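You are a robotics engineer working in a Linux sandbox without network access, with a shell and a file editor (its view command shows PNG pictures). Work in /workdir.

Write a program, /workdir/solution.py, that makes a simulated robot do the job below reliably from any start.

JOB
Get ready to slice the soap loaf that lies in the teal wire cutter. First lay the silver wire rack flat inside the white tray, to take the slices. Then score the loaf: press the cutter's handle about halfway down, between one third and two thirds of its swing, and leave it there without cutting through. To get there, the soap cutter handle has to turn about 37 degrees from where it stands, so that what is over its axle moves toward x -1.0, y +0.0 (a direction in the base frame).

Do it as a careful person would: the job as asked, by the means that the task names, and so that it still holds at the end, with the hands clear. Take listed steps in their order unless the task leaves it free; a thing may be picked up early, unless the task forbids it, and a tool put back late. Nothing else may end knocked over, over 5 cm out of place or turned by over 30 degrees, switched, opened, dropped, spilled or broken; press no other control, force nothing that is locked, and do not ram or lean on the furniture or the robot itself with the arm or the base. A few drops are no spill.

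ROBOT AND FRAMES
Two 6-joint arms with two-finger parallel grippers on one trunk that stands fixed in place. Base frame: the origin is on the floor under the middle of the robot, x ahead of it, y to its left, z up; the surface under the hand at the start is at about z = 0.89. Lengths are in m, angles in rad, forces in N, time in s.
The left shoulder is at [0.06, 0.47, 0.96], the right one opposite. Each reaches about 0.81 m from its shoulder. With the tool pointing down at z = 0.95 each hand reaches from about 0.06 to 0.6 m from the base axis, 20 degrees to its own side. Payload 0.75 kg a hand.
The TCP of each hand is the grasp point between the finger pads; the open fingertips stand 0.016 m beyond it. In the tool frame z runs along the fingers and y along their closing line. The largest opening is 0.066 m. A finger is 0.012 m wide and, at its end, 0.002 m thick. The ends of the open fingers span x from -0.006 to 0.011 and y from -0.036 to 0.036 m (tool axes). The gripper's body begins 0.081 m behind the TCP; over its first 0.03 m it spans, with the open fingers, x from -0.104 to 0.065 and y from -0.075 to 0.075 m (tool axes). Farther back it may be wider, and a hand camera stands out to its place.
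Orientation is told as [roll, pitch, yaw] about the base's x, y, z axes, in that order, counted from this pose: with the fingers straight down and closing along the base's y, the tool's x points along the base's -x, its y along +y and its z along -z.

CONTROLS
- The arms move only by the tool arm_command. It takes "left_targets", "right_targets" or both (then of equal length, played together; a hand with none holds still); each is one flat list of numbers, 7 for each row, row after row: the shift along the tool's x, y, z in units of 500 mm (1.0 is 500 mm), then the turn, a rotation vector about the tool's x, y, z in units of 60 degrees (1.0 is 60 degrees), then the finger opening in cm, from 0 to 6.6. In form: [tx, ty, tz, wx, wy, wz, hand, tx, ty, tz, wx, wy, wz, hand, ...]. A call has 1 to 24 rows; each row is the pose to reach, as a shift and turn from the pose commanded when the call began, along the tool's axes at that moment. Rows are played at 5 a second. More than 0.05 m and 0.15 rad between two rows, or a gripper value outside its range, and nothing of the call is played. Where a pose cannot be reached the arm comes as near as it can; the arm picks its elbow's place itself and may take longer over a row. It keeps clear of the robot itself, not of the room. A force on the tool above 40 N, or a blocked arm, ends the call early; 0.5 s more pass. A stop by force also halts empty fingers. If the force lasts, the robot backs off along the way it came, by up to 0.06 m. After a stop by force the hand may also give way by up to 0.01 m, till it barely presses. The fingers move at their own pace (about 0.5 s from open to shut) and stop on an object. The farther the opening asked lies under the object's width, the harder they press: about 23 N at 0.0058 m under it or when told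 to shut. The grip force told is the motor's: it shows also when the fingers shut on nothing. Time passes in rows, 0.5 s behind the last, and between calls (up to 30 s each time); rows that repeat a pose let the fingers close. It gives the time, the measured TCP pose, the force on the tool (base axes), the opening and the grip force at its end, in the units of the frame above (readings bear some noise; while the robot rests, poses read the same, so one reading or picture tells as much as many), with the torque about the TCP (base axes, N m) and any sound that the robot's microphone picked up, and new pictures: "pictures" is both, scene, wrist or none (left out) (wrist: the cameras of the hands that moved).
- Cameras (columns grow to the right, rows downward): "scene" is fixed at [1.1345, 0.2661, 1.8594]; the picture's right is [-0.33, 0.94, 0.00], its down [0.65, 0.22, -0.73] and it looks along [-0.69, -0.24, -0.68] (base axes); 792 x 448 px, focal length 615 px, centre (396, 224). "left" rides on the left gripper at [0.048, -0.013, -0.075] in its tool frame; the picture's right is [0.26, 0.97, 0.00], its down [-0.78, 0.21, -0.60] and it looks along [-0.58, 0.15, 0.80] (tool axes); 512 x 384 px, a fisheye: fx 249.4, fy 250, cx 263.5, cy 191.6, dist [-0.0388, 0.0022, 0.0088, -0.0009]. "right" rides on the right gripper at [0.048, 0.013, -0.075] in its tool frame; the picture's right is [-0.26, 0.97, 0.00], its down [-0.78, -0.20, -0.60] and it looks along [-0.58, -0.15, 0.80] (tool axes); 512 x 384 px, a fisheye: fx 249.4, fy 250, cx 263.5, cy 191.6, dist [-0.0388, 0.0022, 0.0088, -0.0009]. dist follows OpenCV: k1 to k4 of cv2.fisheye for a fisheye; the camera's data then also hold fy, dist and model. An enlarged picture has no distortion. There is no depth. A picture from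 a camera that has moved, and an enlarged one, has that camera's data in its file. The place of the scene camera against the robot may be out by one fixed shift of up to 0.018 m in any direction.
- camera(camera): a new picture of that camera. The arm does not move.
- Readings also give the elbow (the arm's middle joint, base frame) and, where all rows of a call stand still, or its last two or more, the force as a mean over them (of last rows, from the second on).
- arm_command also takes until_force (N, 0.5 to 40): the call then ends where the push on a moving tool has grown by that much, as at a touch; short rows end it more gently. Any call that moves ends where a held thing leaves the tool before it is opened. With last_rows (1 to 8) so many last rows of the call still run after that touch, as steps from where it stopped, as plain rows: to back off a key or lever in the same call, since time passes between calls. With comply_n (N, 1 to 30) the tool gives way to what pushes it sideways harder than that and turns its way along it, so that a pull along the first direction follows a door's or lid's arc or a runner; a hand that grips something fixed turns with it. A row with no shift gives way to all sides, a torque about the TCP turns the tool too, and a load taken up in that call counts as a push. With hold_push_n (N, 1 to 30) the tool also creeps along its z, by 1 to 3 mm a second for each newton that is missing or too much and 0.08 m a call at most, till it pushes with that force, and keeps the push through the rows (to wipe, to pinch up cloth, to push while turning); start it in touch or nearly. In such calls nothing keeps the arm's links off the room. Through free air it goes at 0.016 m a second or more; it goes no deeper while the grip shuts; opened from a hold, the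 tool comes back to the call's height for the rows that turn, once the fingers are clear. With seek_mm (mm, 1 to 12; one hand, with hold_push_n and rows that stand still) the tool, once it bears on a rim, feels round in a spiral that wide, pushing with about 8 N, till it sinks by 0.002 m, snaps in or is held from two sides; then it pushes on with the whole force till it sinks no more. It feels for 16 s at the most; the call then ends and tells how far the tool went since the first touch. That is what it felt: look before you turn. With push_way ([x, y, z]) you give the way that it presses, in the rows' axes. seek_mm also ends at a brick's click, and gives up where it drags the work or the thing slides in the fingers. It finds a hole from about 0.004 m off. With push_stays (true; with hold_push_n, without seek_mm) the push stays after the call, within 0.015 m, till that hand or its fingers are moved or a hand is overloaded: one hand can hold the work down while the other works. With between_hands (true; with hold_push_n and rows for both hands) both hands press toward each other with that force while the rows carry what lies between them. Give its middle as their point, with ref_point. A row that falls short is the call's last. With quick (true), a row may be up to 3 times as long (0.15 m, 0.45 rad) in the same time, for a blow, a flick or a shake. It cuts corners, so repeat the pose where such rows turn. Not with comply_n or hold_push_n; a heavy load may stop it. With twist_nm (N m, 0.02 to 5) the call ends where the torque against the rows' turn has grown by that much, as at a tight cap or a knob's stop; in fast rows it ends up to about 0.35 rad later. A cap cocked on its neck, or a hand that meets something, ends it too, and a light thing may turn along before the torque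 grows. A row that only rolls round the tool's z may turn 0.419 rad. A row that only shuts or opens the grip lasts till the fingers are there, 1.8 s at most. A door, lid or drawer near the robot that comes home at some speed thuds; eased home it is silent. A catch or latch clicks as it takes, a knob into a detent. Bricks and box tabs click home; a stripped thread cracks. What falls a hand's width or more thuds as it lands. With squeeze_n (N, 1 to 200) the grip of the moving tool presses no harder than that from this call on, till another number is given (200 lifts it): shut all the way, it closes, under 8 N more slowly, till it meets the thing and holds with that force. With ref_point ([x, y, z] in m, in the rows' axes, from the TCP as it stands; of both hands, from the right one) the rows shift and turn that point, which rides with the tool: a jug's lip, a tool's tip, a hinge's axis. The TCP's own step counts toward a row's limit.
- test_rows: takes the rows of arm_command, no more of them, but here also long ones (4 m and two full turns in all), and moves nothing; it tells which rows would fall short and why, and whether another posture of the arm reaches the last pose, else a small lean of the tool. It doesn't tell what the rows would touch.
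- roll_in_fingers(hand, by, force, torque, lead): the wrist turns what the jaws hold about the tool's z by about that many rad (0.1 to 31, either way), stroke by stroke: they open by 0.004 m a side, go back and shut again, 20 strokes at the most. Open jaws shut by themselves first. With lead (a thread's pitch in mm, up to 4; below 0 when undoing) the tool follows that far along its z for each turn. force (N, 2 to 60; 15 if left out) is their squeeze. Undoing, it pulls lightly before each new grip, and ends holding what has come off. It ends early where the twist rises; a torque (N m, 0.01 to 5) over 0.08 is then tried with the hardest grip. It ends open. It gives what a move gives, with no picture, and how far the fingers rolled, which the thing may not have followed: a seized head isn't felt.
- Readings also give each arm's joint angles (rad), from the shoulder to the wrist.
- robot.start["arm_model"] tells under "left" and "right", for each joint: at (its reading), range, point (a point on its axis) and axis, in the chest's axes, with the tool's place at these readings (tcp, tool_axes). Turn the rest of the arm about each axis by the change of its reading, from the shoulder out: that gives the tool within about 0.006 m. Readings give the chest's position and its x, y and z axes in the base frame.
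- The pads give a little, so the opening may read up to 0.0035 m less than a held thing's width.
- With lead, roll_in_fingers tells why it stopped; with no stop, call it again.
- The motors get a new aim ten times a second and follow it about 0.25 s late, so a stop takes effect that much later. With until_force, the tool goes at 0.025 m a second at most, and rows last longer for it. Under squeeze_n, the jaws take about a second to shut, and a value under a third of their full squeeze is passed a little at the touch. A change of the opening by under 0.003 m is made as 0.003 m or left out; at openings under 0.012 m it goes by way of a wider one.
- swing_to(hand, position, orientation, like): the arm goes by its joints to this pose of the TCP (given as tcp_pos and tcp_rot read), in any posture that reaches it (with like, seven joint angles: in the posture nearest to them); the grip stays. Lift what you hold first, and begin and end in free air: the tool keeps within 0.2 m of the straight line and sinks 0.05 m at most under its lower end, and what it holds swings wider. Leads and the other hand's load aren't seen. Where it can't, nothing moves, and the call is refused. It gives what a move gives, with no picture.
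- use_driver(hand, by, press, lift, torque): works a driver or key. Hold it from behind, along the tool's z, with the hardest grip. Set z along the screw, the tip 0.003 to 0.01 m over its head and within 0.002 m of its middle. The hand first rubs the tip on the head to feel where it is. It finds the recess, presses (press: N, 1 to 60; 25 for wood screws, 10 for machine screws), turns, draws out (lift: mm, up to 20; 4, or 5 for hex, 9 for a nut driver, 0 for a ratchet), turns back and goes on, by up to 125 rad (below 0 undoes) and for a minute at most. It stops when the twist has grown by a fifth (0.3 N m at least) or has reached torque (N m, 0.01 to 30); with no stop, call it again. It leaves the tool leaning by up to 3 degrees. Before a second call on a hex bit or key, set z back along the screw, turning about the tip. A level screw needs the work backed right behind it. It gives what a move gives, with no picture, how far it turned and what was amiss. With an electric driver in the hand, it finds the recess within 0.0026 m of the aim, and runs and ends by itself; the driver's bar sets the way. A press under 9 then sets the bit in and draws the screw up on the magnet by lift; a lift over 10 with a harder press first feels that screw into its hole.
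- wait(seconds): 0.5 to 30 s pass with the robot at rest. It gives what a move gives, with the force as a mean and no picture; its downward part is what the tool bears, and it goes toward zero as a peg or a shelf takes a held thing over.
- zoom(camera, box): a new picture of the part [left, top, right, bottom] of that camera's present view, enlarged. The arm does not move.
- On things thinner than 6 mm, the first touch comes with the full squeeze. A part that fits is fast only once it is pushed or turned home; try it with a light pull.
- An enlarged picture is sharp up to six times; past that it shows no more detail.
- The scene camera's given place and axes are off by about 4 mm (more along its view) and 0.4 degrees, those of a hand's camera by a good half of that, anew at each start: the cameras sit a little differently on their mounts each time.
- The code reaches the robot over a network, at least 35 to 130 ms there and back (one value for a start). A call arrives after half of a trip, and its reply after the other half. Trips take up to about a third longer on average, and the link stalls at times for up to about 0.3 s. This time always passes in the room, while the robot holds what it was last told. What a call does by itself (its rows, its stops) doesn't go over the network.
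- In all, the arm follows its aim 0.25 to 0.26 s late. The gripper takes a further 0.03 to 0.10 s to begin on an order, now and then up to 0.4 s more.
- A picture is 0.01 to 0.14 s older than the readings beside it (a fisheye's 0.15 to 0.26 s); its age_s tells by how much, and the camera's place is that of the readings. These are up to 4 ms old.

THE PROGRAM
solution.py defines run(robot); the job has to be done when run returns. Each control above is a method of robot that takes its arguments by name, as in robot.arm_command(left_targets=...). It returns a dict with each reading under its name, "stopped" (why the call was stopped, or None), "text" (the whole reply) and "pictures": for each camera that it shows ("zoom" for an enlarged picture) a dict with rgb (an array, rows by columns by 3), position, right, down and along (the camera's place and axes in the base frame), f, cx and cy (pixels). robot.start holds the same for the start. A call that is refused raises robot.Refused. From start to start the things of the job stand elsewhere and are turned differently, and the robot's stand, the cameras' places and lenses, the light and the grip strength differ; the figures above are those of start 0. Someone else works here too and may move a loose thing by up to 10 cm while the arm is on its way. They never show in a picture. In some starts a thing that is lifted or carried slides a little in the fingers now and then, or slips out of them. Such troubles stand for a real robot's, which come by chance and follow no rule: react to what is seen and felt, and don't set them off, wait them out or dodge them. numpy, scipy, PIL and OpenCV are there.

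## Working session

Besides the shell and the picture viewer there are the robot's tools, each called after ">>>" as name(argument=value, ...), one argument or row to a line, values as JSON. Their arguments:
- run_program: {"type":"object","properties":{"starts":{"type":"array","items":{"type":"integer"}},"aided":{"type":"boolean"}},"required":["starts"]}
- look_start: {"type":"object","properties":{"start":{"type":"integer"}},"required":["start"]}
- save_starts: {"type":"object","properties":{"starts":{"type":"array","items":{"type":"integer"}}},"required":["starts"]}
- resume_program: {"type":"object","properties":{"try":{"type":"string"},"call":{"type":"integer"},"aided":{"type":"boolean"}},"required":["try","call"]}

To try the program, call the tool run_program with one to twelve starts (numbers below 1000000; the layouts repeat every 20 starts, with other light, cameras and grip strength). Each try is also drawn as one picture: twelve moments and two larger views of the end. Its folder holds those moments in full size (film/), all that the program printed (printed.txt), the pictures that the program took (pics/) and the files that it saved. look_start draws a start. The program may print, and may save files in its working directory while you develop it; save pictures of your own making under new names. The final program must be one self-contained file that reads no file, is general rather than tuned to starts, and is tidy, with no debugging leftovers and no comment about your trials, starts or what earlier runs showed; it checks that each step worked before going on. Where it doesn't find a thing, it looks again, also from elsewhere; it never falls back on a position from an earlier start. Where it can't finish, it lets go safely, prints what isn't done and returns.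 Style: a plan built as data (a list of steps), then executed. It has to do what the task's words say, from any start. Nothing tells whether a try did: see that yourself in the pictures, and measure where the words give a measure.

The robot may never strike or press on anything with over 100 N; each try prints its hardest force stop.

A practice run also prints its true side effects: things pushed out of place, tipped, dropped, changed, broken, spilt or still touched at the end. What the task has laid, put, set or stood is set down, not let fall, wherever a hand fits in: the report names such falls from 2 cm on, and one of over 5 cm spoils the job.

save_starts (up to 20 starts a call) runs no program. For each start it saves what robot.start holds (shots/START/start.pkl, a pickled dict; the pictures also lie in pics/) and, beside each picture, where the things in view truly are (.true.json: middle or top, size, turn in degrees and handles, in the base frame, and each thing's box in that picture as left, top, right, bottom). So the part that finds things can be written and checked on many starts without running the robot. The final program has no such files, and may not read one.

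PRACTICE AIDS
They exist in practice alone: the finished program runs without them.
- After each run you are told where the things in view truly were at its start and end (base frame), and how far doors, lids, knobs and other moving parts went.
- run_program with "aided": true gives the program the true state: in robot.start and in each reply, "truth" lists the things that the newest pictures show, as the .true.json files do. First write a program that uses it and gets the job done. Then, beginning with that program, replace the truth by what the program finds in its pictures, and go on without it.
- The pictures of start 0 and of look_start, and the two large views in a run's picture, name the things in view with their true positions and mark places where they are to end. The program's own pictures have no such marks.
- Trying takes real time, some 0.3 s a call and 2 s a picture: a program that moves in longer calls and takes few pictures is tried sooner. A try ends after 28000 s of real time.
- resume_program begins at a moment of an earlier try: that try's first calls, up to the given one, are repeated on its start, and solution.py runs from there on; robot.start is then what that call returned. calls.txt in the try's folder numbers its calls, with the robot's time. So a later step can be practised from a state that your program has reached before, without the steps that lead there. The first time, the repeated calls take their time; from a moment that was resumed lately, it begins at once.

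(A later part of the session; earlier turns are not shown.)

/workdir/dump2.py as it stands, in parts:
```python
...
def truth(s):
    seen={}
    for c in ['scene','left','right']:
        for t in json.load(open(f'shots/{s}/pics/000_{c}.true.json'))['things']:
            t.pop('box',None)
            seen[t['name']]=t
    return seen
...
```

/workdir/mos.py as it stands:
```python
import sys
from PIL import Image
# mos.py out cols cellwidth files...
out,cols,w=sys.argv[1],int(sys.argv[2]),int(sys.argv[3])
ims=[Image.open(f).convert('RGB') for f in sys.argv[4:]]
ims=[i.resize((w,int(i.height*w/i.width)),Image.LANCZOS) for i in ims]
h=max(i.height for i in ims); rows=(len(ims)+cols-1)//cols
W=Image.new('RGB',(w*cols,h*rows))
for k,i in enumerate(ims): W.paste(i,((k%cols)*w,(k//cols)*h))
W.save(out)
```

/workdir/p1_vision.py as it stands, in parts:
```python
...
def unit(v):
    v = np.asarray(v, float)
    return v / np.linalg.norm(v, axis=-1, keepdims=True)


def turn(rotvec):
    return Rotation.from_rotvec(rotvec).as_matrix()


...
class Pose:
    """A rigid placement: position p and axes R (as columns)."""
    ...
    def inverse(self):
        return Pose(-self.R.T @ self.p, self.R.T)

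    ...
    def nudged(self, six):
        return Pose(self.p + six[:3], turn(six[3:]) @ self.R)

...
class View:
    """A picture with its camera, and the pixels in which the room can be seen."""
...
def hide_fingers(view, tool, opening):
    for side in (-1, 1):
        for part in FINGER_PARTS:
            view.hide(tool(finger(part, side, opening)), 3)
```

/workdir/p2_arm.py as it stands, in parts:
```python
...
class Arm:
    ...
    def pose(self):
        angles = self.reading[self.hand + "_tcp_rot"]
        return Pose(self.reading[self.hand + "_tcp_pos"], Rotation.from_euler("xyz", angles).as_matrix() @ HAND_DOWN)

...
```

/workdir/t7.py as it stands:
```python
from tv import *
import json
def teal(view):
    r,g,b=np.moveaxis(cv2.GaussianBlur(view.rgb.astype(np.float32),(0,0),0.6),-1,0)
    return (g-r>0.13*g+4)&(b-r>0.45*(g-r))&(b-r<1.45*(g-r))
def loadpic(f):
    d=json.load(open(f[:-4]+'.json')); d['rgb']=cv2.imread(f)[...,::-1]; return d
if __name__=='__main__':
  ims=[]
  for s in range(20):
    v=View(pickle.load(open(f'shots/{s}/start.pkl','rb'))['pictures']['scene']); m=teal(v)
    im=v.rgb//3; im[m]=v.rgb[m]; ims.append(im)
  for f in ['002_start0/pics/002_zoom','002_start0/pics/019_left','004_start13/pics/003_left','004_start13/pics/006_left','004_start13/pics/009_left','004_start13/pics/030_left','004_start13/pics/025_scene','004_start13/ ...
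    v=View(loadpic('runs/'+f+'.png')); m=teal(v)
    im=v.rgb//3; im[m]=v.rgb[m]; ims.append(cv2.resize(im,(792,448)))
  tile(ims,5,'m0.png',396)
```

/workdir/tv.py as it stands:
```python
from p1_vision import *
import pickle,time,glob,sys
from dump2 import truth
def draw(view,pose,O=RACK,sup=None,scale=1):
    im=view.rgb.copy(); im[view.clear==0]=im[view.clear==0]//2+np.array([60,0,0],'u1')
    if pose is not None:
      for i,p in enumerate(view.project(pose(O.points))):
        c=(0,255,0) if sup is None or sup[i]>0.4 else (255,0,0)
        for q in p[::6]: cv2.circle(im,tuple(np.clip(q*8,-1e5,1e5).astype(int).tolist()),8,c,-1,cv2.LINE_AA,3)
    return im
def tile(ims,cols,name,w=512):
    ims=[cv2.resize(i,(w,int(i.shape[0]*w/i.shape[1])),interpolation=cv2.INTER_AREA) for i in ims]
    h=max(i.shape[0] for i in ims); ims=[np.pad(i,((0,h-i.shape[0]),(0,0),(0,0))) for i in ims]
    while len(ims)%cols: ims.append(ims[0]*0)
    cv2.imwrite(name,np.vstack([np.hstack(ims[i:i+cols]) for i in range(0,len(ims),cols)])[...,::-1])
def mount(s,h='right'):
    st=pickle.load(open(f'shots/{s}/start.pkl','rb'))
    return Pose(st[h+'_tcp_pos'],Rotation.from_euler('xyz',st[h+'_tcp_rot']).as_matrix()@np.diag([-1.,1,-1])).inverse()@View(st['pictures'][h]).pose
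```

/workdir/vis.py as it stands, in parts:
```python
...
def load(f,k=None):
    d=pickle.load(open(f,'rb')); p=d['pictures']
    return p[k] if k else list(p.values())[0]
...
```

View /workdir/m0.png

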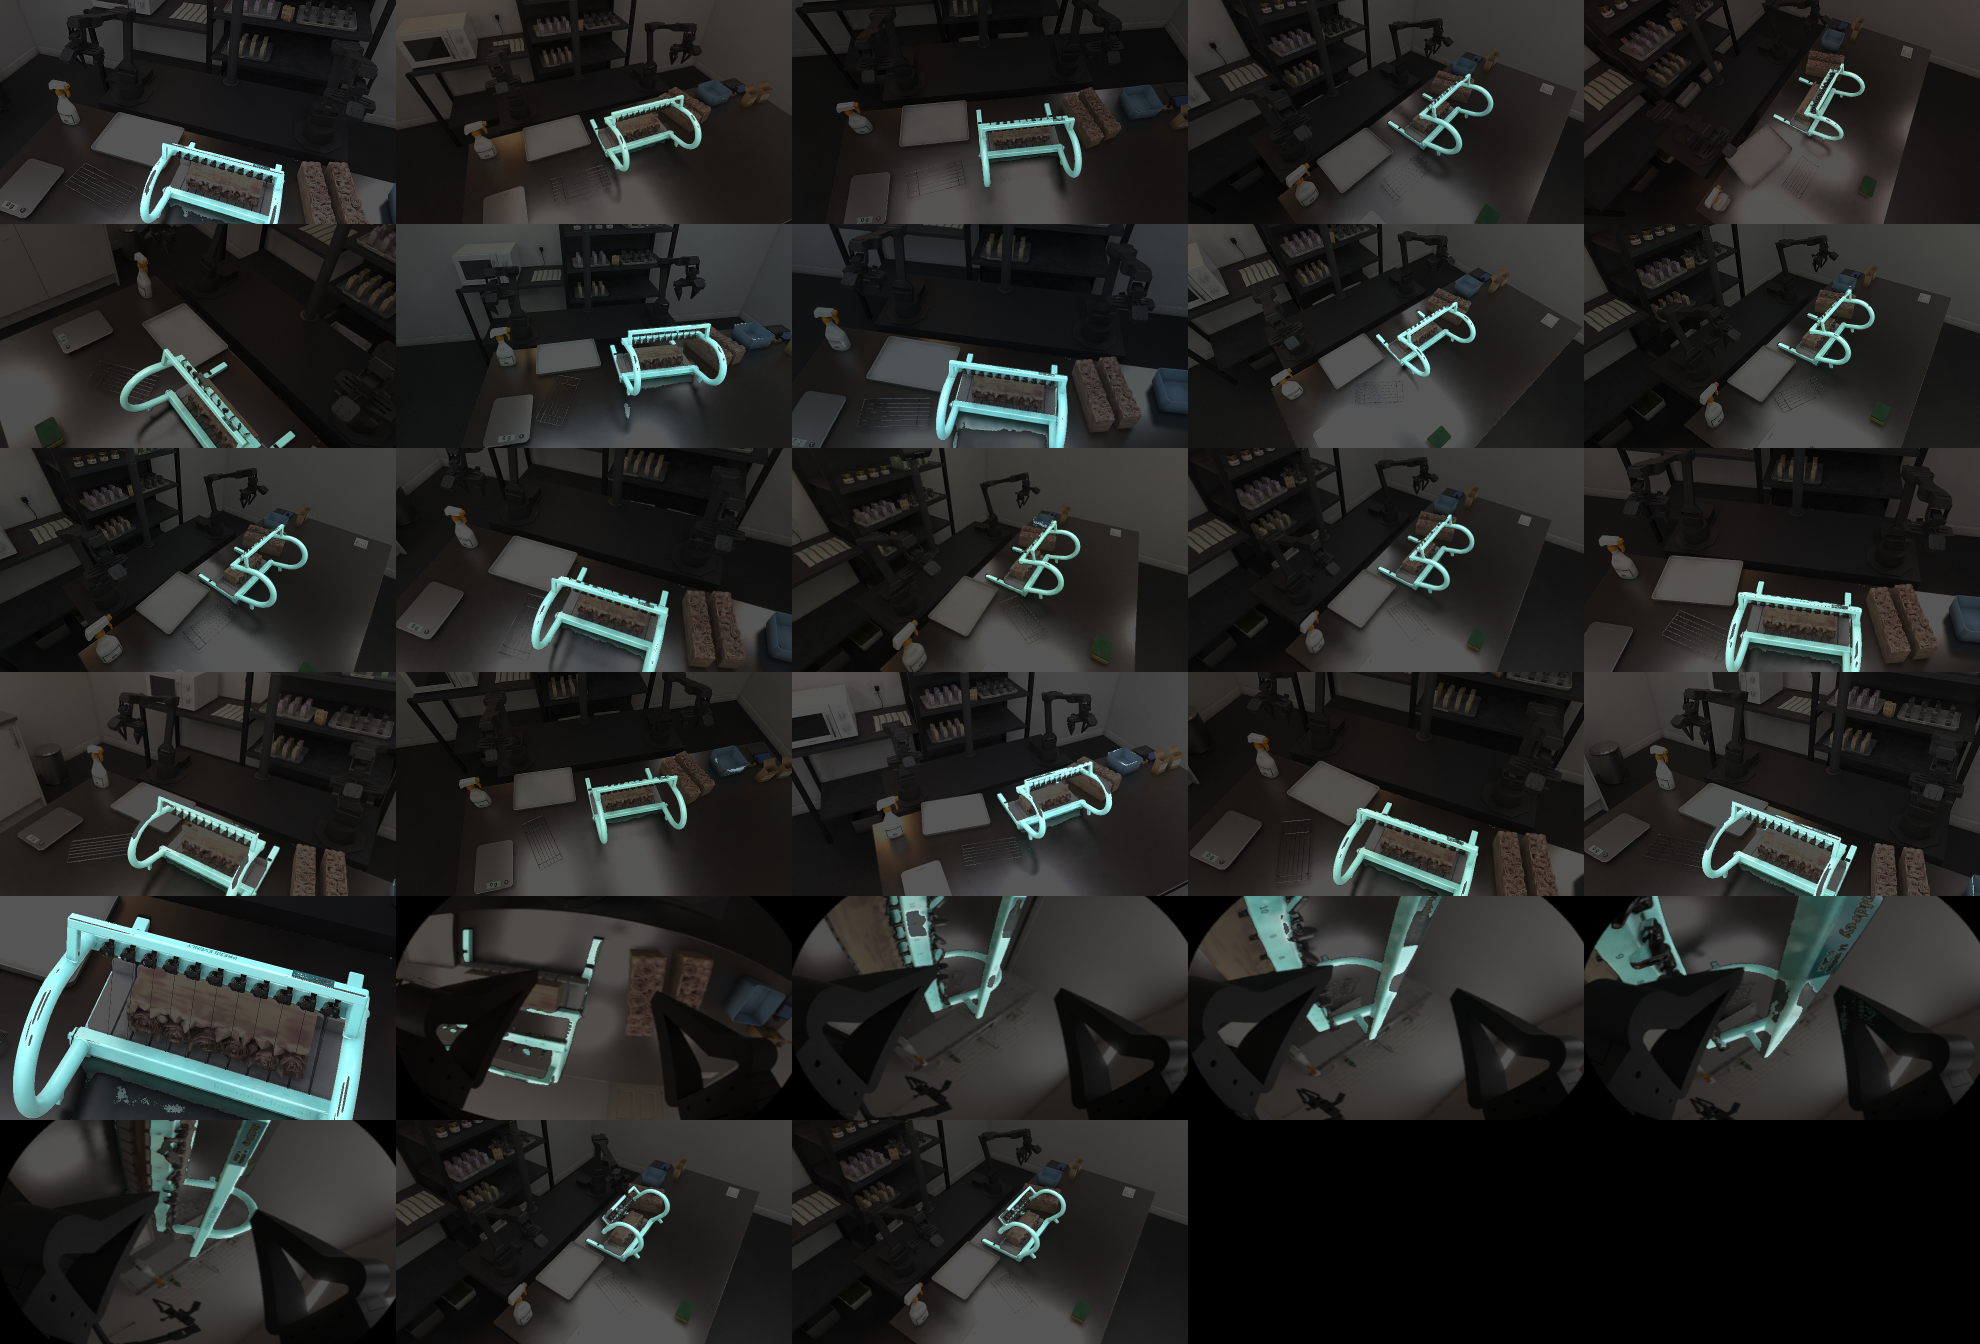

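```bash
cd /workdir && cat runs/004_start13/printed.txt | cut -c1-200 | head -40; cat > t8.py <<'EOF'
from t7 import *
def rays(view,px):
    xy=(px-[view.data['cx'],view.data['cy']])/[view.f,view.data.get('fy',view.f)]
    if not view.fisheye: return unit(np.c_[xy,np.ones(len(xy))])@view.pose.R.T
    r=np.linalg.norm(xy,axis=1)+1e-9; t=r
    for _ in range(5): t=r/np.polyval([*view.data['dist'][::-1],1],t**2)
    return np.c_[xy*(np.sin(t)/r)[:,None],np.cos(t)]@view.pose.R.T
P0=dict(u0=.09,v0=.06,R=.09,rt=.011,yh=.18,qu=.18,qv=0.,qr=.013,ql=.18,bu=.2444,bv=.069,br=.009,bl=.18,pu=.19,pv=.069,pr=.009,ar=.013,al=.18,av=0.,ry=.18,rz=-.03,x0=-.25,x1=0.,rr=.011)
def rods(P,angle):
    g=lambda k:P[k]
    H=[]
    def pt(u,y,v): return [-u,y,v]
    H.append((pt(g('bu'),-g('bl'),g('bv')),pt(g('bu'),g('bl'),g('bv')),g('br')))
    H.append((pt(g('qu'),-g('ql'),g('qv')),pt(g('qu'),g('ql'),g('qv')),g('qr')))
    H.append((pt(0,-g('al'),g('av')),pt(0,g('al'),g('av')),g('ar')))
    B=[]
    for s in (-1,1):
        y=s*g('yh')
        H.append((pt(g('bu'),y,g('bv')),pt(g('pu'),y,g('pv')),g('pr')))
        pl=[pt(g('u0')-g('R'),y,0)]+[pt(g('u0')-g('R')*np.cos(a),y,g('v0')+g('R')*np.sin(a)) for a in np.linspace(0,np.pi,9)]+[pt(g('u0')+g('R'),y,0)]
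        H+=[(a,b,g('rt')) for a,b in zip(pl,pl[1:])]
        B.append(([g('x0'),s*g('ry'),g('rz')],[g('x1'),s*g('ry'),g('rz')],g('rr')))
    R=turn([0,angle,0])
    A=np.array([R@h[0] for h in H]+[b[0] for b in B]); Bb=np.array([R@h[1] for h in H]+[b[1] for b in B]); r=np.array([h[2] for h in H+B])
    return A,Bb,r
def gaps(o,d,A,B,r):
    a=A-o; e=B-A
    da=d@a.T; de=d@e.T
    t=np.clip(-((a*e).sum(1)-da*de)/np.maximum((e*e).sum(1)-de**2,1e-12),0,1)
    depth=da+t*de
    d2=(a*a).sum(1)+2*t*(a*e).sum(1)+t*t*(e*e).sum(1)-depth**2
    return ((np.sqrt(np.maximum(d2,1e-14))-r)/np.maximum(depth,0.02)).min(1)
def contour(v,n=500):
    m=teal(v)&(v.rgb[...,1]>(50 if v.fisheye else 95))
    m=cv2.morphologyEx(m.astype('u1'),cv2.MORPH_OPEN,np.ones((2,2),'u1'))*0+m.astype('u1')
    a=np.argwhere((m[:,1:]!=m[:,:-1])&(v.clear[:,1:]>0))[:,::-1]+[0.5,0]
    b=np.argwhere((m[1:]!=m[:-1])&(v.clear[1:]>0))[:,::-1]+[0,0.5]
    px=np.r_[a,b]
    return px[np.random.default_rng(0).permutation(len(px))[:n]]
def overlay(v,pose,A,B,r):
    h,w=v.clear.shape; px=np.indices((h,w))[::-1].reshape(2,-1).T.astype(float)
    m=(gaps(v.pose.p,rays(v,px),pose(A),pose(B),r)<0).reshape(h,w).astype('u1')
    im=v.rgb.copy(); im[cv2.dilate(m,np.ones((2,2),'u1'))!=m]=(255,0,0); return im
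if __name__=='__main__':
    data=[]
    for s in range(20):
        v=View(pickle.load(open(f'shots/{s}/start.pkl','rb'))['pictures']['scene']); data.append((v,truth(s)['soap cutter handle']['pivot'],74))
    for f,y,a in [('002_start0/pics/002_zoom',.15,74),('004_start13/pics/003_left',.1,74),('004_start13/pics/006_left',.1,74),('004_start13/pics/030_left',.1,38),('004_start13/pics/032_scene',.1,38)]:
        v=View(loadpic('runs/'+f+'.png'))
        if v.fisheye: hide_fingers(v,v.pose@mount(13,'left').inverse(),0.066 if a==74 else 0.05)
        data.append((v,[.6,y,.931],a))
    D=[rays(v,contour(v)) for v,_,_ in data]
    keys=list(P0); n=len(keys)
    def res(x):
        P=dict(zip(keys,x[:n])); out=[]
        cache={a:rods(P,np.radians(a)) for a in (74,38)}
        for k,(v,p,a) in enumerate(data):
            six=x[n+6*k:n+6*k+6]; pose=Pose(p,np.eye(3)).nudged(six); A,B,r=cache[a]
            out.append(gaps(v.pose.p,D[k],pose(A),pose(B),r)*(250 if v.fisheye else 600))
            out.append(six/([.01]*3+[.05 if v.fisheye else .007]*3))
        return np.concatenate(out+[(x[:n]-[P0[k] for k in keys])/0.02])
    x=np.r_[[P0[k] for k in keys],np.zeros(6*len(data))]
    S=np.zeros((len(res(x)),len(x)),bool); S[:,:n]=1; i=0
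    for k in range(len(data)): S[i:i+len(D[k])+6,n+6*k:n+6*k+6]=1; i+=len(D[k])+6
    for sc in (6,3,1.5,1):
        x=least_squares(res,x,loss='cauchy',f_scale=sc,x_scale=0.01,jac_sparsity=S,max_nfev=25).x
    P=dict(zip(keys,x[:n])); print({k:round(float(v),4) for k,v in P.items()})
    print((x[n:].reshape(-1,6)*[1e3,1e3,1e3,57,57,57]).round(1))
    pickle.dump(P,open('cutP.pkl','wb'))
    tile([overlay(data[k][0],Pose(data[k][1],np.eye(3)).nudged(x[n+6*k:n+6*k+6]),*rods(P,np.radians(data[k][2]))) for k in (1,5,12,20,24,4,21,22,23)],3,'m0.png',660)
EOF
time python t8.py
```

```text
t=4.4 left cmd [0.5157 0.2107 1.2549] [ 0.921 -0.275 -1.914] err [-2.5 -1.8 -2. ] [0.5 0.4 0. ] F [-13.5, 6.2, -10.2] w 0.0661 0.0 q [0.515, 0.087, 0.0, 1.082, 0.026, 1.033, -1.267]
handle {'name': 'soap cutter handle', 'centre': [0.636, 0.1, 1.049], 'handles': [[0.599, 0.1, 1.185]], 'moves': 'turns', 'axis': [0.0, 1.0, 0.0], 'pivot': [0.6, 0.1, 0.931], 'now': 74.0, 'shut_open': 
t=6.0 left cmd [0.5643 0.1811 1.2141] [ 0.921 -0.275 -1.914] err [-1.8  0.8 -2.5] [0.7 0.5 0.1] F [-16.4, 8.5, -9.9] w 0.0661 0.1 q [0.513, 0.258, 0.0, 0.99, 0.026, 0.96, -1.269]
handle {'name': 'soap cutter handle', 'centre': [0.636, 0.1, 1.049], 'handles': [[0.599, 0.1, 1.185]], 'moves': 'turns', 'axis': [0.0, 1.0, 0.0], 'pivot': [0.6, 0.1, 0.931], 'now': 74.0, 'shut_open': 
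t=7.9 left cmd [0.599 0.16  1.185] [ 0.921 -0.275 -1.914] err [-1.2  1.5 -3.2] [0.9 0.8 0.1] F [-17.9, 10.5, -9.6] w 0.0501 0.0 q [0.515, 0.408, 0.0, 0.86, 0.024, 0.944, -1.269]
handle {'name': 'soap cutter handle', 'centre': [0.636, 0.1, 1.049], 'handles': [[0.599, 0.1, 1.185]], 'moves': 'turns', 'axis': [0.0, 1.0, 0.0], 'pivot': [0.6, 0.1, 0.931], 'now': 74.0, 'shut_open': 
t=9.9 left cmd [0.599 0.16  1.185] [ 0.921 -0.275 -1.914] err [ 0.1  1.3 -3. ] [0.2 0.8 0.7] F [-4.6, 3.2, 0.0] w 0.0185 22.7 q [0.515, 0.408, 0.0, 0.86, 0.024, 0.937, -1.253]
handle {'name': 'soap cutter handle', 'centre': [0.636, 0.1, 1.049], 'handles': [[0.599, 0.1, 1.185]], 'moves': 'turns', 'axis': [0.0, 1.0, 0.0], 'pivot': [0.6, 0.1, 0.931], 'now': 74.1, 'shut_open': 
t=11.4 left cmd [0.5703 0.16   1.1833] [ 0.921 -0.275 -1.914] err [ 6.3  1.3 -3.1] [-0.4  0.3  0.9] F [20.7, -9.4, 14.6] w 0.0176 23.5 q [0.541, 0.307, 0.0, 1.033, -0.007, 0.853, -1.215]
handle 68.9 [[0.576, 0.1, 1.184]]
t=12.8 left cmd [0.5419 0.16   1.1783] [ 0.921 -0.275 -1.914] err [ 6.6  1.6 -3.2] [-0.3  0.1  1.1] F [19.8, -8.9, 14.3] w 0.0168 23.3 q [0.576, 0.206, 0.0, 1.197, -0.052, 0.791, -1.162]
handle 62.3 [[0.547, 0.1, 1.179]]
t=14.2 left cmd [0.5143 0.16   1.1701] [ 0.921 -0.275 -1.914] err [ 8.2  1.7 -2.4] [-0.1 -0.1  1. ] F [20.0, -8.8, 13.2] w 0.0157 23.2 q [0.613, 0.12, 0.0, 1.339, -0.103, 0.733, -1.105]
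handle 56.2 [[0.521, 0.1, 1.172]]
t=15.6 left cmd [0.4878 0.16   1.1589] [ 0.921 -0.275 -1.914] err [ 8.3  1.9 -2.2] [-0.1 -0.2  1.2] F [21.5, -10.0, 13.1] w 0.0146 23.6 q [0.654, 0.044, 0.0, 1.475, -0.166, 0.681, -1.028]
handle 49.6 [[0.494, 0.1, 1.162]]
t=17.0 left cmd [0.4627 0.16   1.1447] [ 0.921 -0.275 -1.914] err [11.   2.1  0. ] [-0.1 -0.6  1.1] F [24.9, -12.9, 13.1] w 0.0137 23.0 q [0.693, -0.019, 0.0, 1.595, -0.239, 0.627, -0.944]
handle 43.7 [[0.471, 0.1, 1.15]]
t=18.4 left cmd [0.4394 0.16   1.1278] [ 0.921 -0.275 -1.914] err [12.9  2.5  2.5] [-0.1 -1.3  1.1] F [30.1, -15.5, 13.1] w 0.0134 23.1 q [0.737, -0.073, 0.0, 1.712, -0.335, 0.572, -0.836]
handle 37.8 [[0.449, 0.1, 1.135]]
handle {'name': 'soap cutter handle', 'centre': [0.559, 0.1, 1.047], 'handles': [[0.449, 0.1, 1.135]], 'moves': 'turns', 'axis': [0.0, 1.0, 0.0], 'pivot': [0.6, 0.1, 0.931], 'now': 37.8, 'shut_open': 
t=20.3 left cmd [0.4394 0.16   1.1278] [ 0.921 -0.275 -1.914] err [ 2.5 -2.  -9.4] [1.3 0.6 0.1] F [8.0, -7.0, 4.1] w 0.0507 0.9 q [0.756, -0.075, 0.0, 1.731, -0.318, 0.592, -0.846]
t=21.7 left cmd [0.3838 0.1938 1.1744] [ 0.921 -0.275 -1.914] err [ 3.8 -3.4 -8.7] [1.1 0.5 0.1] F [10.7, -8.1, 5.1] w 0.0504 0.1 q [0.805, -0.279, 0.0, 1.782, -0.316, 0.749, -0.848]
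handle {'name': 'soap cutter handle', 'centre': [0.559, 0.1, 1.048], 'handles': [[0.449, 0.1, 1.136]], 'moves': 'turns', 'axis': [0.0, 1.0, 0.0], 'pivot': [0.6, 0.1, 0.931], 'now': 38.0, 'shut_open': 
t=25.7 left cmd [0.3  0.47 1.16] [-0.  0.  0.] err [-2.5 -1.1 -0.1] [ 0.3 -0.4 -0.6] F [-8.4, -0.7, -10.4] w 0.0504 0.0 q [0.009, -0.353, 0.0, 1.592, -0.005, 1.895, -0.005]
handle {'name': 'soap cutter handle', 'centre': [0.559, 0.1, 1.048], 'handles': [[0.449, 0.1, 1.136]], 'moves': 'turns', 'axis': [0.0, 1.0, 0.0], 'pivot': [0.6, 0.1, 0.931], 'now': 38.0, 'shut_open': 
{'u0': 0.0873, 'v0': 0.0969, 'R': 0.0912, 'rt': 0.0123, 'yh': 0.1729, 'qu': 0.1828, 'qv': -0.0054, 'qr': 0.008, 'ql': 0.1792, 'bu': 0.2394, 'bv': 0.0682, 'br': 0.0077, 'bl': 0.1795, 'pu': 0.1901, 'pv': 0.067, 'pr': 0.0043, 'ar': 0.0172, 'al': 0.1759, 'av': 0.0009, 'ry': 0.1808, 'rz': -0.0334, 'x0': -0.2576, 'x1': -0.0004, 'rr': 0.0085}
[[  6.7  -2.   -6.7   0.    0.1   0.1]
 [  4.7  -5.8  -3.1   0.1  -0.1   0. ]
 [-13.2   1.4  -0.4   0.    0.1   0. ]
 [ -2.8  -6.1  -1.3   0.1  -0.    0.1]
 [ -2.2   4.8   1.6   0.   -0.   -0. ]
 [  0.8  -7.    2.4  -0.   -0.    0.2]
 [ 10.1   3.9  -2.3   0.1  -0.    0. ]
 [  7.5 -12.6  -1.8   0.   -0.    0. ]
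 [  2.3  -2.7  -1.1   0.    0.    0.1]
 [  3.1   6.6   7.4   0.    0.1  -0. ]
 [  4.1  -5.1  -1.9   0.1   0.   -0. ]
 [ -8.2  -3.8  -1.1   0.    0.1   0.2]
 [ -0.1   0.6   0.7   0.   -0.    0.2]
 [ -8.6  -6.3  -1.2   0.   -0.    0.1]
 [  8.9   8.   -3.4  -0.    0.   -0. ]
 [ -9.9   2.6   1.6  -0.    0.1  -0. ]
 [ -2.2   3.    0.5   0.1   0.    0. ]
 [  8.4   8.6   1.3   0.   -0.   -0. ]
 [  3.9  -3.9  -0.7   0.1   0.    0.1]
 [ -2.1  -1.6  -0.5  -0.    0.    0.1]
 [  6.8  -1.7  -5.1  -0.   -0.    0.1]
 [  9.    2.4  -0.6  -0.1   0.1   0.1]
 [ -3.3   1.8   0.1  -0.2  -0.1   0.3]
 [  4.3   6.9  -5.4  -0.1   0.1   0.2]
 [ -9.9  -7.2  -0.7   0.   -0.1   0.1]]
real	0m19.297s
user	0m29.549s
sys	0m1.042s
```

View /workdir/m0.png

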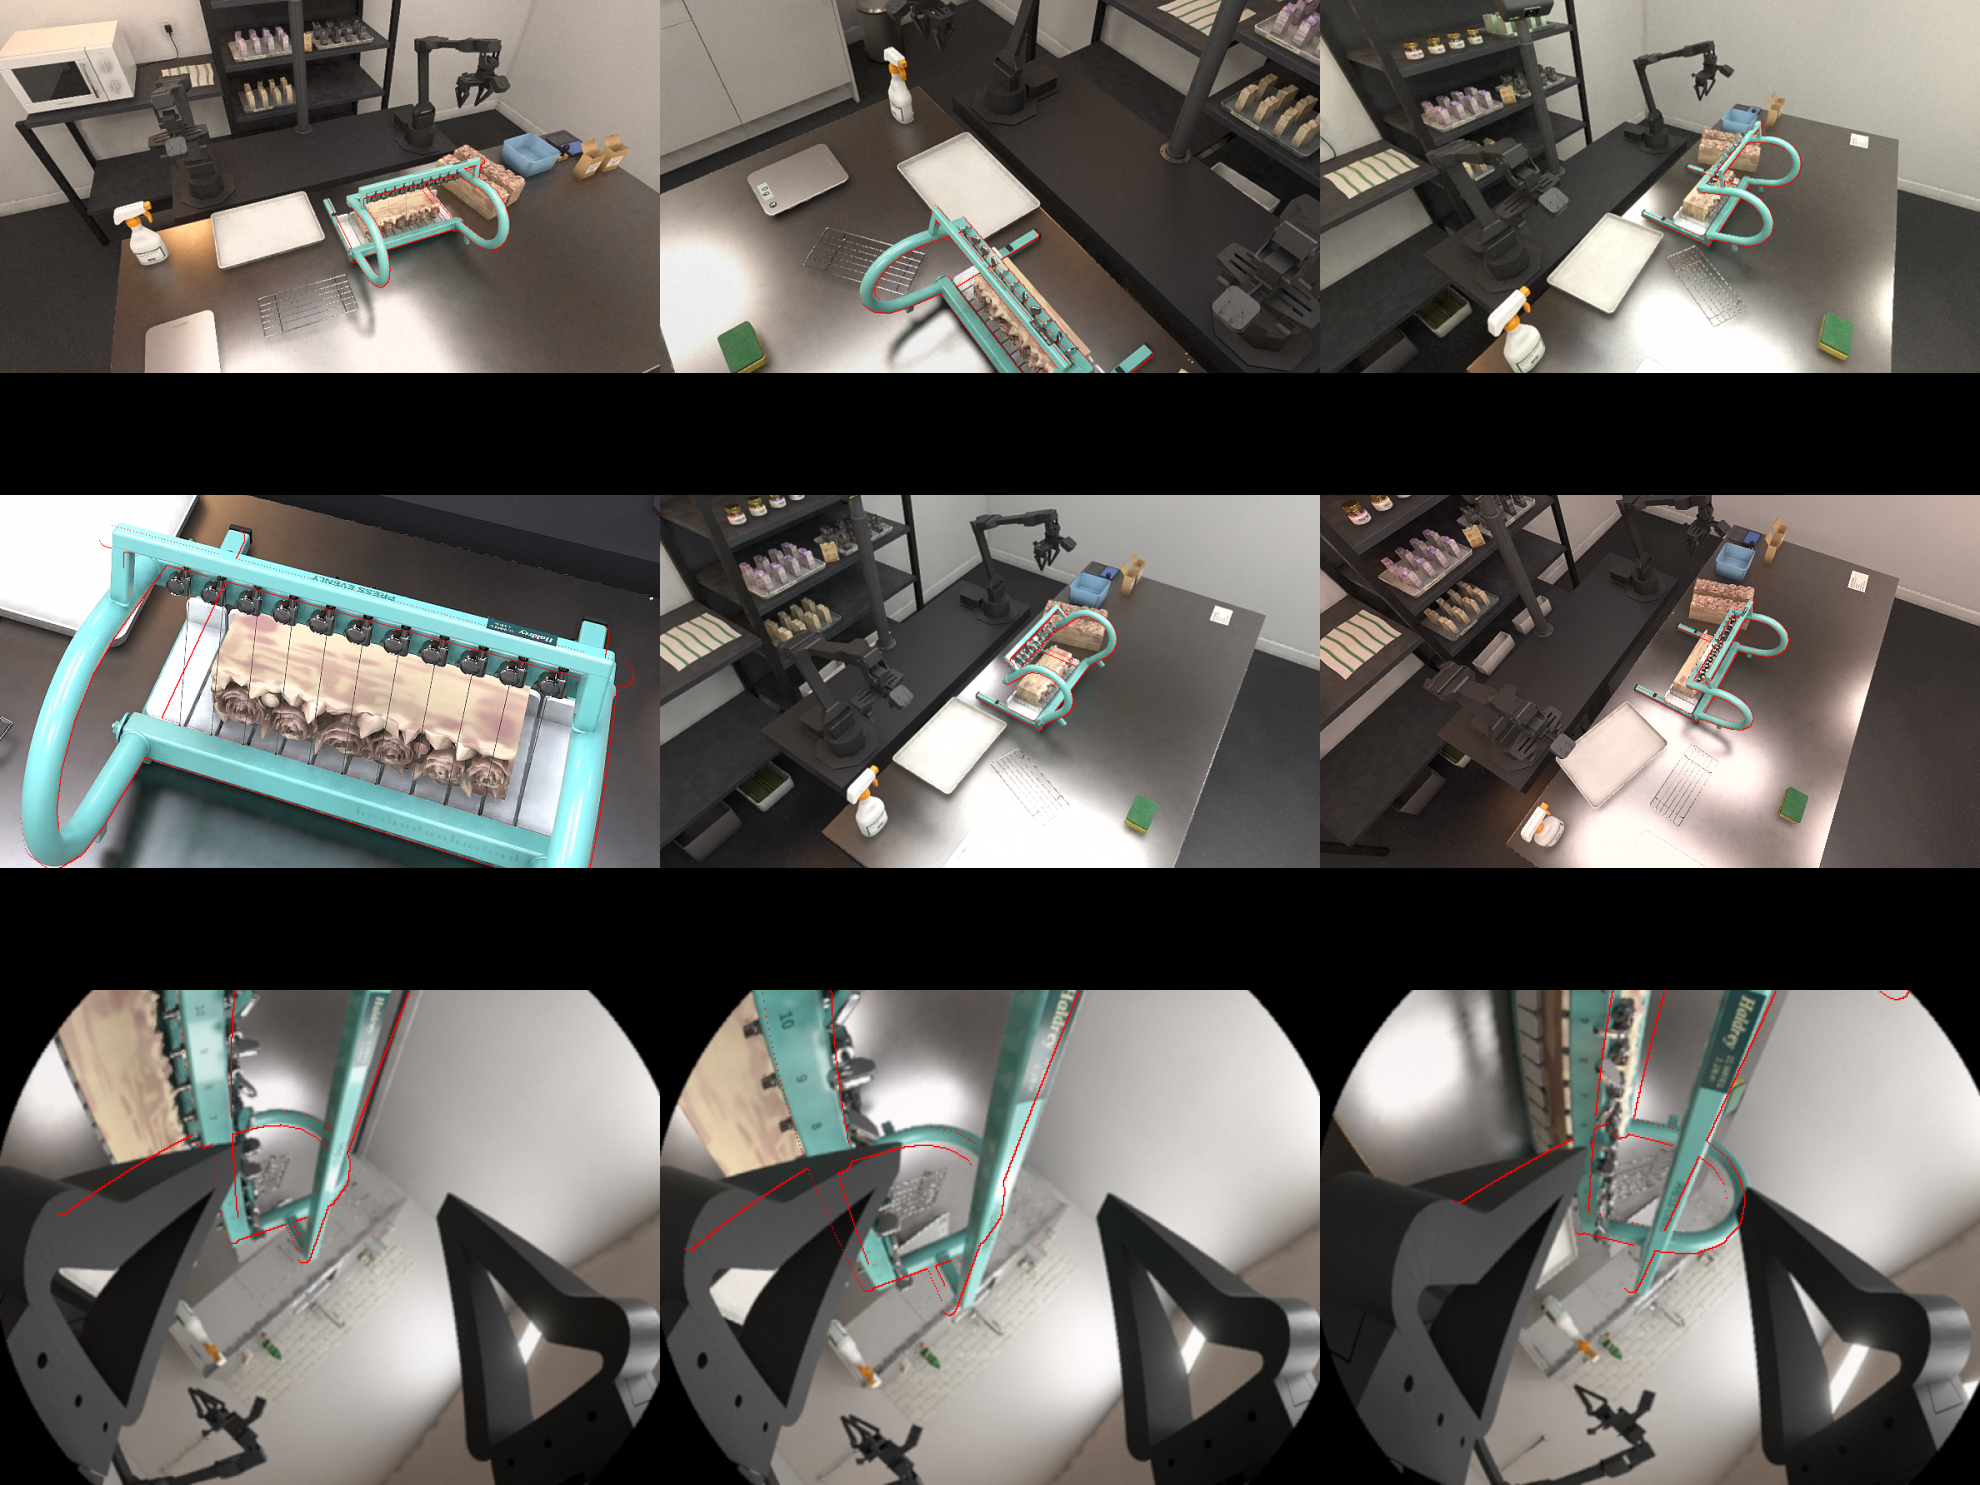

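```bash
cd /workdir && cat > t8.py <<'EOF'
from t7 import *
def rays(view,px):
    xy=(px-[view.data['cx'],view.data['cy']])/[view.f,view.data.get('fy',view.f)]
    if not view.fisheye: return unit(np.c_[xy,np.ones(len(xy))])@view.pose.R.T
    r=np.linalg.norm(xy,axis=1)+1e-9; t=r
    for _ in range(5): t=r/np.polyval([*view.data['dist'][::-1],1],t**2)
    return np.c_[xy*(np.sin(t)/r)[:,None],np.cos(t)]@view.pose.R.T
P0=dict(u0=.09,v0=.096,R=.09,rt=.0125,yh=.173,qu=.183,qv=0.,qhu=.01,qhv=.01,ql=.175,bu=.2444,bv=.069,bh=.0075,bl=.173,pu=.19,pv=.069,ph=.007,ahu=.0125,ahv=.0125,al=.175,av=0.,ry=.187,rz=-.03,x0=-.25,x1=0.,rh=.01,rv=0.008)
def rods(P):
    g=lambda k:P[k]
    H=[]
    def pt(u,y,v): return [-u,y,v]
    H.append((pt(g('bu'),-g('bl'),g('bv')),pt(g('bu'),g('bl'),g('bv')),0,[g('bh')]*3))
    H.append((pt(g('qu'),-g('ql'),g('qv')),pt(g('qu'),g('ql'),g('qv')),0,[g('qhu'),.01,g('qhv')]))
    H.append((pt(0,-g('al'),g('av')),pt(0,g('al'),g('av')),0,[g('ahu'),.01,g('ahv')]))
    B=[]
    for s in (-1,1):
        y=s*g('yh')
        H.append((pt(g('bu'),y,g('bv')),pt(g('pu'),y,g('pv')),0,[g('ph')]*3))
        pl=[pt(g('u0')-g('R'),y,0.01)]+[pt(g('u0')-g('R')*np.cos(a),y,g('v0')+g('R')*np.sin(a)) for a in np.linspace(0,np.pi,9)]+[pt(g('u0')+g('R'),y,0.01)]
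        H+=[(a,b,g('rt'),[0]*3) for a,b in zip(pl,pl[1:])]
        B.append(([g('x0'),s*g('ry'),g('rz')],[g('x1'),s*g('ry'),g('rz')],0,[g('rh'),g('rh'),g('rv')]))
    return [[np.array(c,float) for c in zip(*X)] for X in (H,B)]
def gaps1(o,d,A,B,r,h):
    a=A-o; e=B-A
    da=d@a.T; de=d@e.T
    t=np.clip(-((a*e).sum(1)-da*de)/np.maximum((e*e).sum(1)-de**2,1e-12),0,1)
    depth=da+t*de
    m=a+t[...,None]*e-depth[...,None]*d[:,None]
    L=np.linalg.norm(m,axis=-1)+1e-9
    return np.where(depth>0.01,(L-r-(np.abs(m)*h).sum(-1)/L)/np.maximum(depth,0.02),1).min(1)
def gaps(v,d,pose,angle,M):
    out=[]
    for fr,m in zip((pose@Pose([0,0,0],turn([0,angle,0])),pose),M):
        out.append(gaps1(fr.inverse()(v.pose.p),d@fr.R,*m))
    return np.minimum(*out)
def contour(v,n=500):
    m=(teal(v)&(v.rgb[...,1]>(50 if v.fisheye else 95))).astype('u1')
    a=np.argwhere((m[:,1:]!=m[:,:-1])&(v.clear[:,1:]>0))[:,::-1]+[0.5,0]
    b=np.argwhere((m[1:]!=m[:-1])&(v.clear[1:]>0))[:,::-1]+[0,0.5]
    px=np.r_[a,b]
    return px[np.random.default_rng(0).permutation(len(px))[:n]]
def overlay(v,pose,angle,M):
    h,w=v.clear.shape; px=np.indices((h,w))[::-1].reshape(2,-1).T.astype(float)
    m=(gaps(v,rays(v,px),pose,angle,M)<0).reshape(h,w).astype('u1')
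    im=v.rgb.copy(); im[cv2.morphologyEx(m,cv2.MORPH_GRADIENT,np.ones((2,2),'u1'))>0]=(255,0,0); return im
if __name__=='__main__':
    data=[]
    for s in range(20):
        v=View(pickle.load(open(f'shots/{s}/start.pkl','rb'))['pictures']['scene']); data.append((v,truth(s)['soap cutter handle']['pivot'],74))
    for f,y,a in [('002_start0/pics/002_zoom',.15,74),('004_start13/pics/003_left',.1,74),('004_start13/pics/006_left',.1,74),('004_start13/pics/030_left',.1,38),('004_start13/pics/032_scene',.1,38),('004_start13/pics/009_left',.1,74),('002_start0/pics/019_left',.15,74)]:
        v=View(loadpic('runs/'+f+'.png'))
        if v.fisheye: hide_fingers(v,v.pose@mount(13,'left').inverse(),0.066 if a==74 and '009' not in f else 0.05)
        data.append((v,[.6,y,.931],a))
    D=[rays(v,contour(v,500 if k<20 else 1000)) for k,(v,_,_) in enumerate(data)]
    keys=list(P0); n=len(keys)
    def res(k,M,six):
        v,p,a=data[k]
        return gaps(v,D[k],Pose(p,np.eye(3)).nudged(six),np.radians(a),M)*(250 if v.fisheye else 600)
    x0=np.r_[[P0[k] for k in keys],np.zeros(6*len(data))]; x=x0.copy()
    prior=np.r_[[0.0001 if k in('bu','bv') else 0.01 for k in keys],np.concatenate([[.01]*3+[.05 if v.fisheye else .007]*3 for v,_,_ in data])]
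    for sc in [8]*4+[5]*4+[3]*4+[1.5]*6+[1]*10:
        Ms=[rods(dict(zip(keys,x[:n]+d))) for d in np.r_[np.zeros((1,n)),1e-5*np.eye(n)]]
        H=np.diag(1/prior**2); g=(x-x0)/prior**2
        for k in range(len(data)):
            six=x[n+6*k:n+6*k+6]; r=res(k,Ms[0],six)
            J=np.column_stack([res(k,M,six)-r for M in Ms[1:]]+[res(k,Ms[0],six+d)-r for d in 1e-5*np.eye(6)])/1e-5
            J[np.abs(J).max(1)>1e5]=0
            w=1/(1+(r/sc)**2)**2; ix=np.r_[np.arange(n),n+6*k+np.arange(6)]
            H[np.ix_(ix,ix)]+=J.T@(w[:,None]*J); g[ix]+=J.T@(w*r)
        x-=np.linalg.solve(H,g)
    P=dict(zip(keys,x[:n])); print({k:round(float(v),4) for k,v in P.items()})
    print((x[n:].reshape(-1,6)*[1e3,1e3,1e3,57,57,57]).round(1))
    pickle.dump(P,open('cutP.pkl','wb'))
    tile([overlay(data[k][0],Pose(data[k][1],np.eye(3)).nudged(x[n+6*k:n+6*k+6]),np.radians(data[k][2]),rods(P)) for k in (20,24,26,21,22,23)],3,'m0.png',660)
EOF
time python t8.py
```

```text
{'u0': 0.0919, 'v0': 0.0993, 'R': 0.0907, 'rt': 0.0122, 'yh': 0.1723, 'qu': 0.1878, 'qv': 0.0002, 'qhu': 0.0024, 'qhv': 0.0122, 'ql': 0.171, 'bu': 0.2444, 'bv': 0.069, 'bh': 0.0064, 'bl': 0.1672, 'pu': 0.2053, 'pv': 0.0654, 'ph': 0.0037, 'ahu': 0.013, 'ahv': 0.0116, 'al': 0.1767, 'av': -0.0005, 'ry': 0.1809, 'rz': -0.0283, 'x0': -0.2546, 'x1': -0.0022, 'rh': 0.0071, 'rv': 0.0044}
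[[  5.3  -2.3  -9.1   0.1  -0.2   0.4]
 [  7.1  -8.5  -3.1   0.   -0.6  -0. ]
 [-14.5   1.9  -5.6   0.3   0.3   0.2]
 [ -1.8 -11.1  -1.5   0.2   0.1   0.3]
 [ -1.7   9.6  -8.4   0.5  -0.2  -0.1]
 [  0.7  -8.2  -3.9   0.1  -0.4   0.4]
 [ 12.6   1.6  -2.2   0.4   0.3  -0.1]
 [  9.1 -12.9  -0.9  -0.3  -0.3   0.3]
 [  3.4  -5.5  -1.9  -0.   -0.    0.2]
 [  3.5   3.8   5.5   0.3   0.1  -0.1]
 [  5.2 -12.2  -0.4   0.1   0.2  -0.1]
 [ -9.1  -4.   -5.5   0.1   0.4   0.6]
 [ -0.2   1.6  -5.4   0.1  -0.3   0.3]
 [ -6.4 -15.7   2.8  -0.2   0.3   0.3]
 [ 11.4   8.5  -2.8   0.2  -0.2   0.1]
 [-14.7   2.5  -5.3   0.    1.5  -0.2]
 [ -1.4   2.1  -0.6   0.4   0.2   0.2]
 [ 12.7   4.6   2.5   0.4  -0.3  -0. ]
 [  5.2  -3.8  -2.    0.2  -0.1   0.7]
 [ -3.6  -2.5  -5.5  -0.6   0.5  -0.1]
 [  5.2  -2.2 -10.    0.2  -0.3   0.3]
 [ -9.2  -0.6  -6.3  -3.    3.6   2. ]
 [ -9.9  -6.6  -2.6  -1.4   3.4   3.6]
 [ -1.8   7.2  -8.2  -1.3   2.2   3.6]
 [ -5.6 -17.2   3.8  -0.3   0.3   0.3]
 [ -7.2 -10.6  -2.7  -1.7   3.3   3.7]
 [ 19.7  37.9 -21.4   6.1   0.6   3.5]]
real	0m30.137s
user	0m41.896s
sys	0m1.234s
```

View /workdir/m0.png

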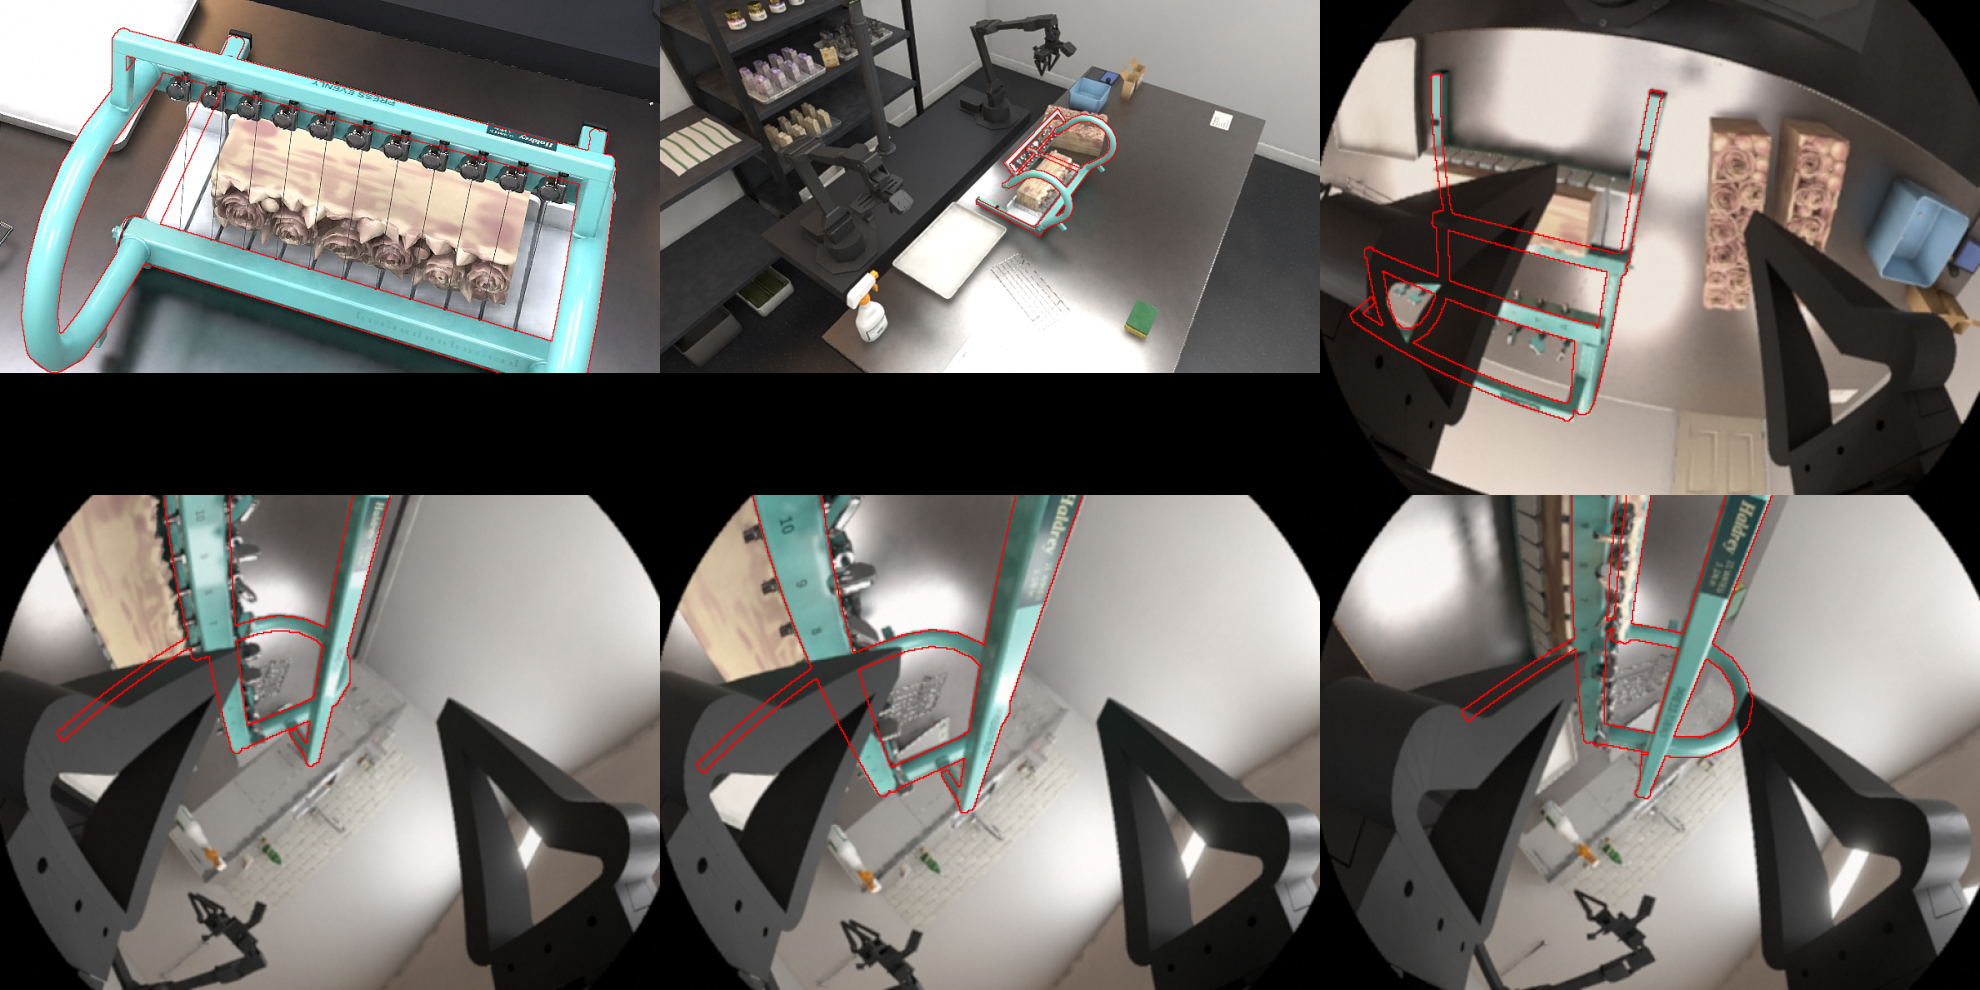

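```bash
cd /workdir && R=runs/006_start0; python mos.py m0.png 3 600 $R/pics/022_zoom.png $R/pics/030_right.png $R/pics/032_right.png $R/pics/036_right.png runs/006_start5/pics/*_zoom.png 2>&1; ls runs/006_start5/pics | grep png | tr '\n' ' '
```

```text
000_left.png 000_right.png 000_scene.png 001_scene.png 002_zoom.png 006_right.png 009_right.png 011_right.png 014_right.png 016_right.png 019_right.png 021_right.png 024_right.png 025_zoom.png 026_zoom.png 029_right.png 031_right.png 
```

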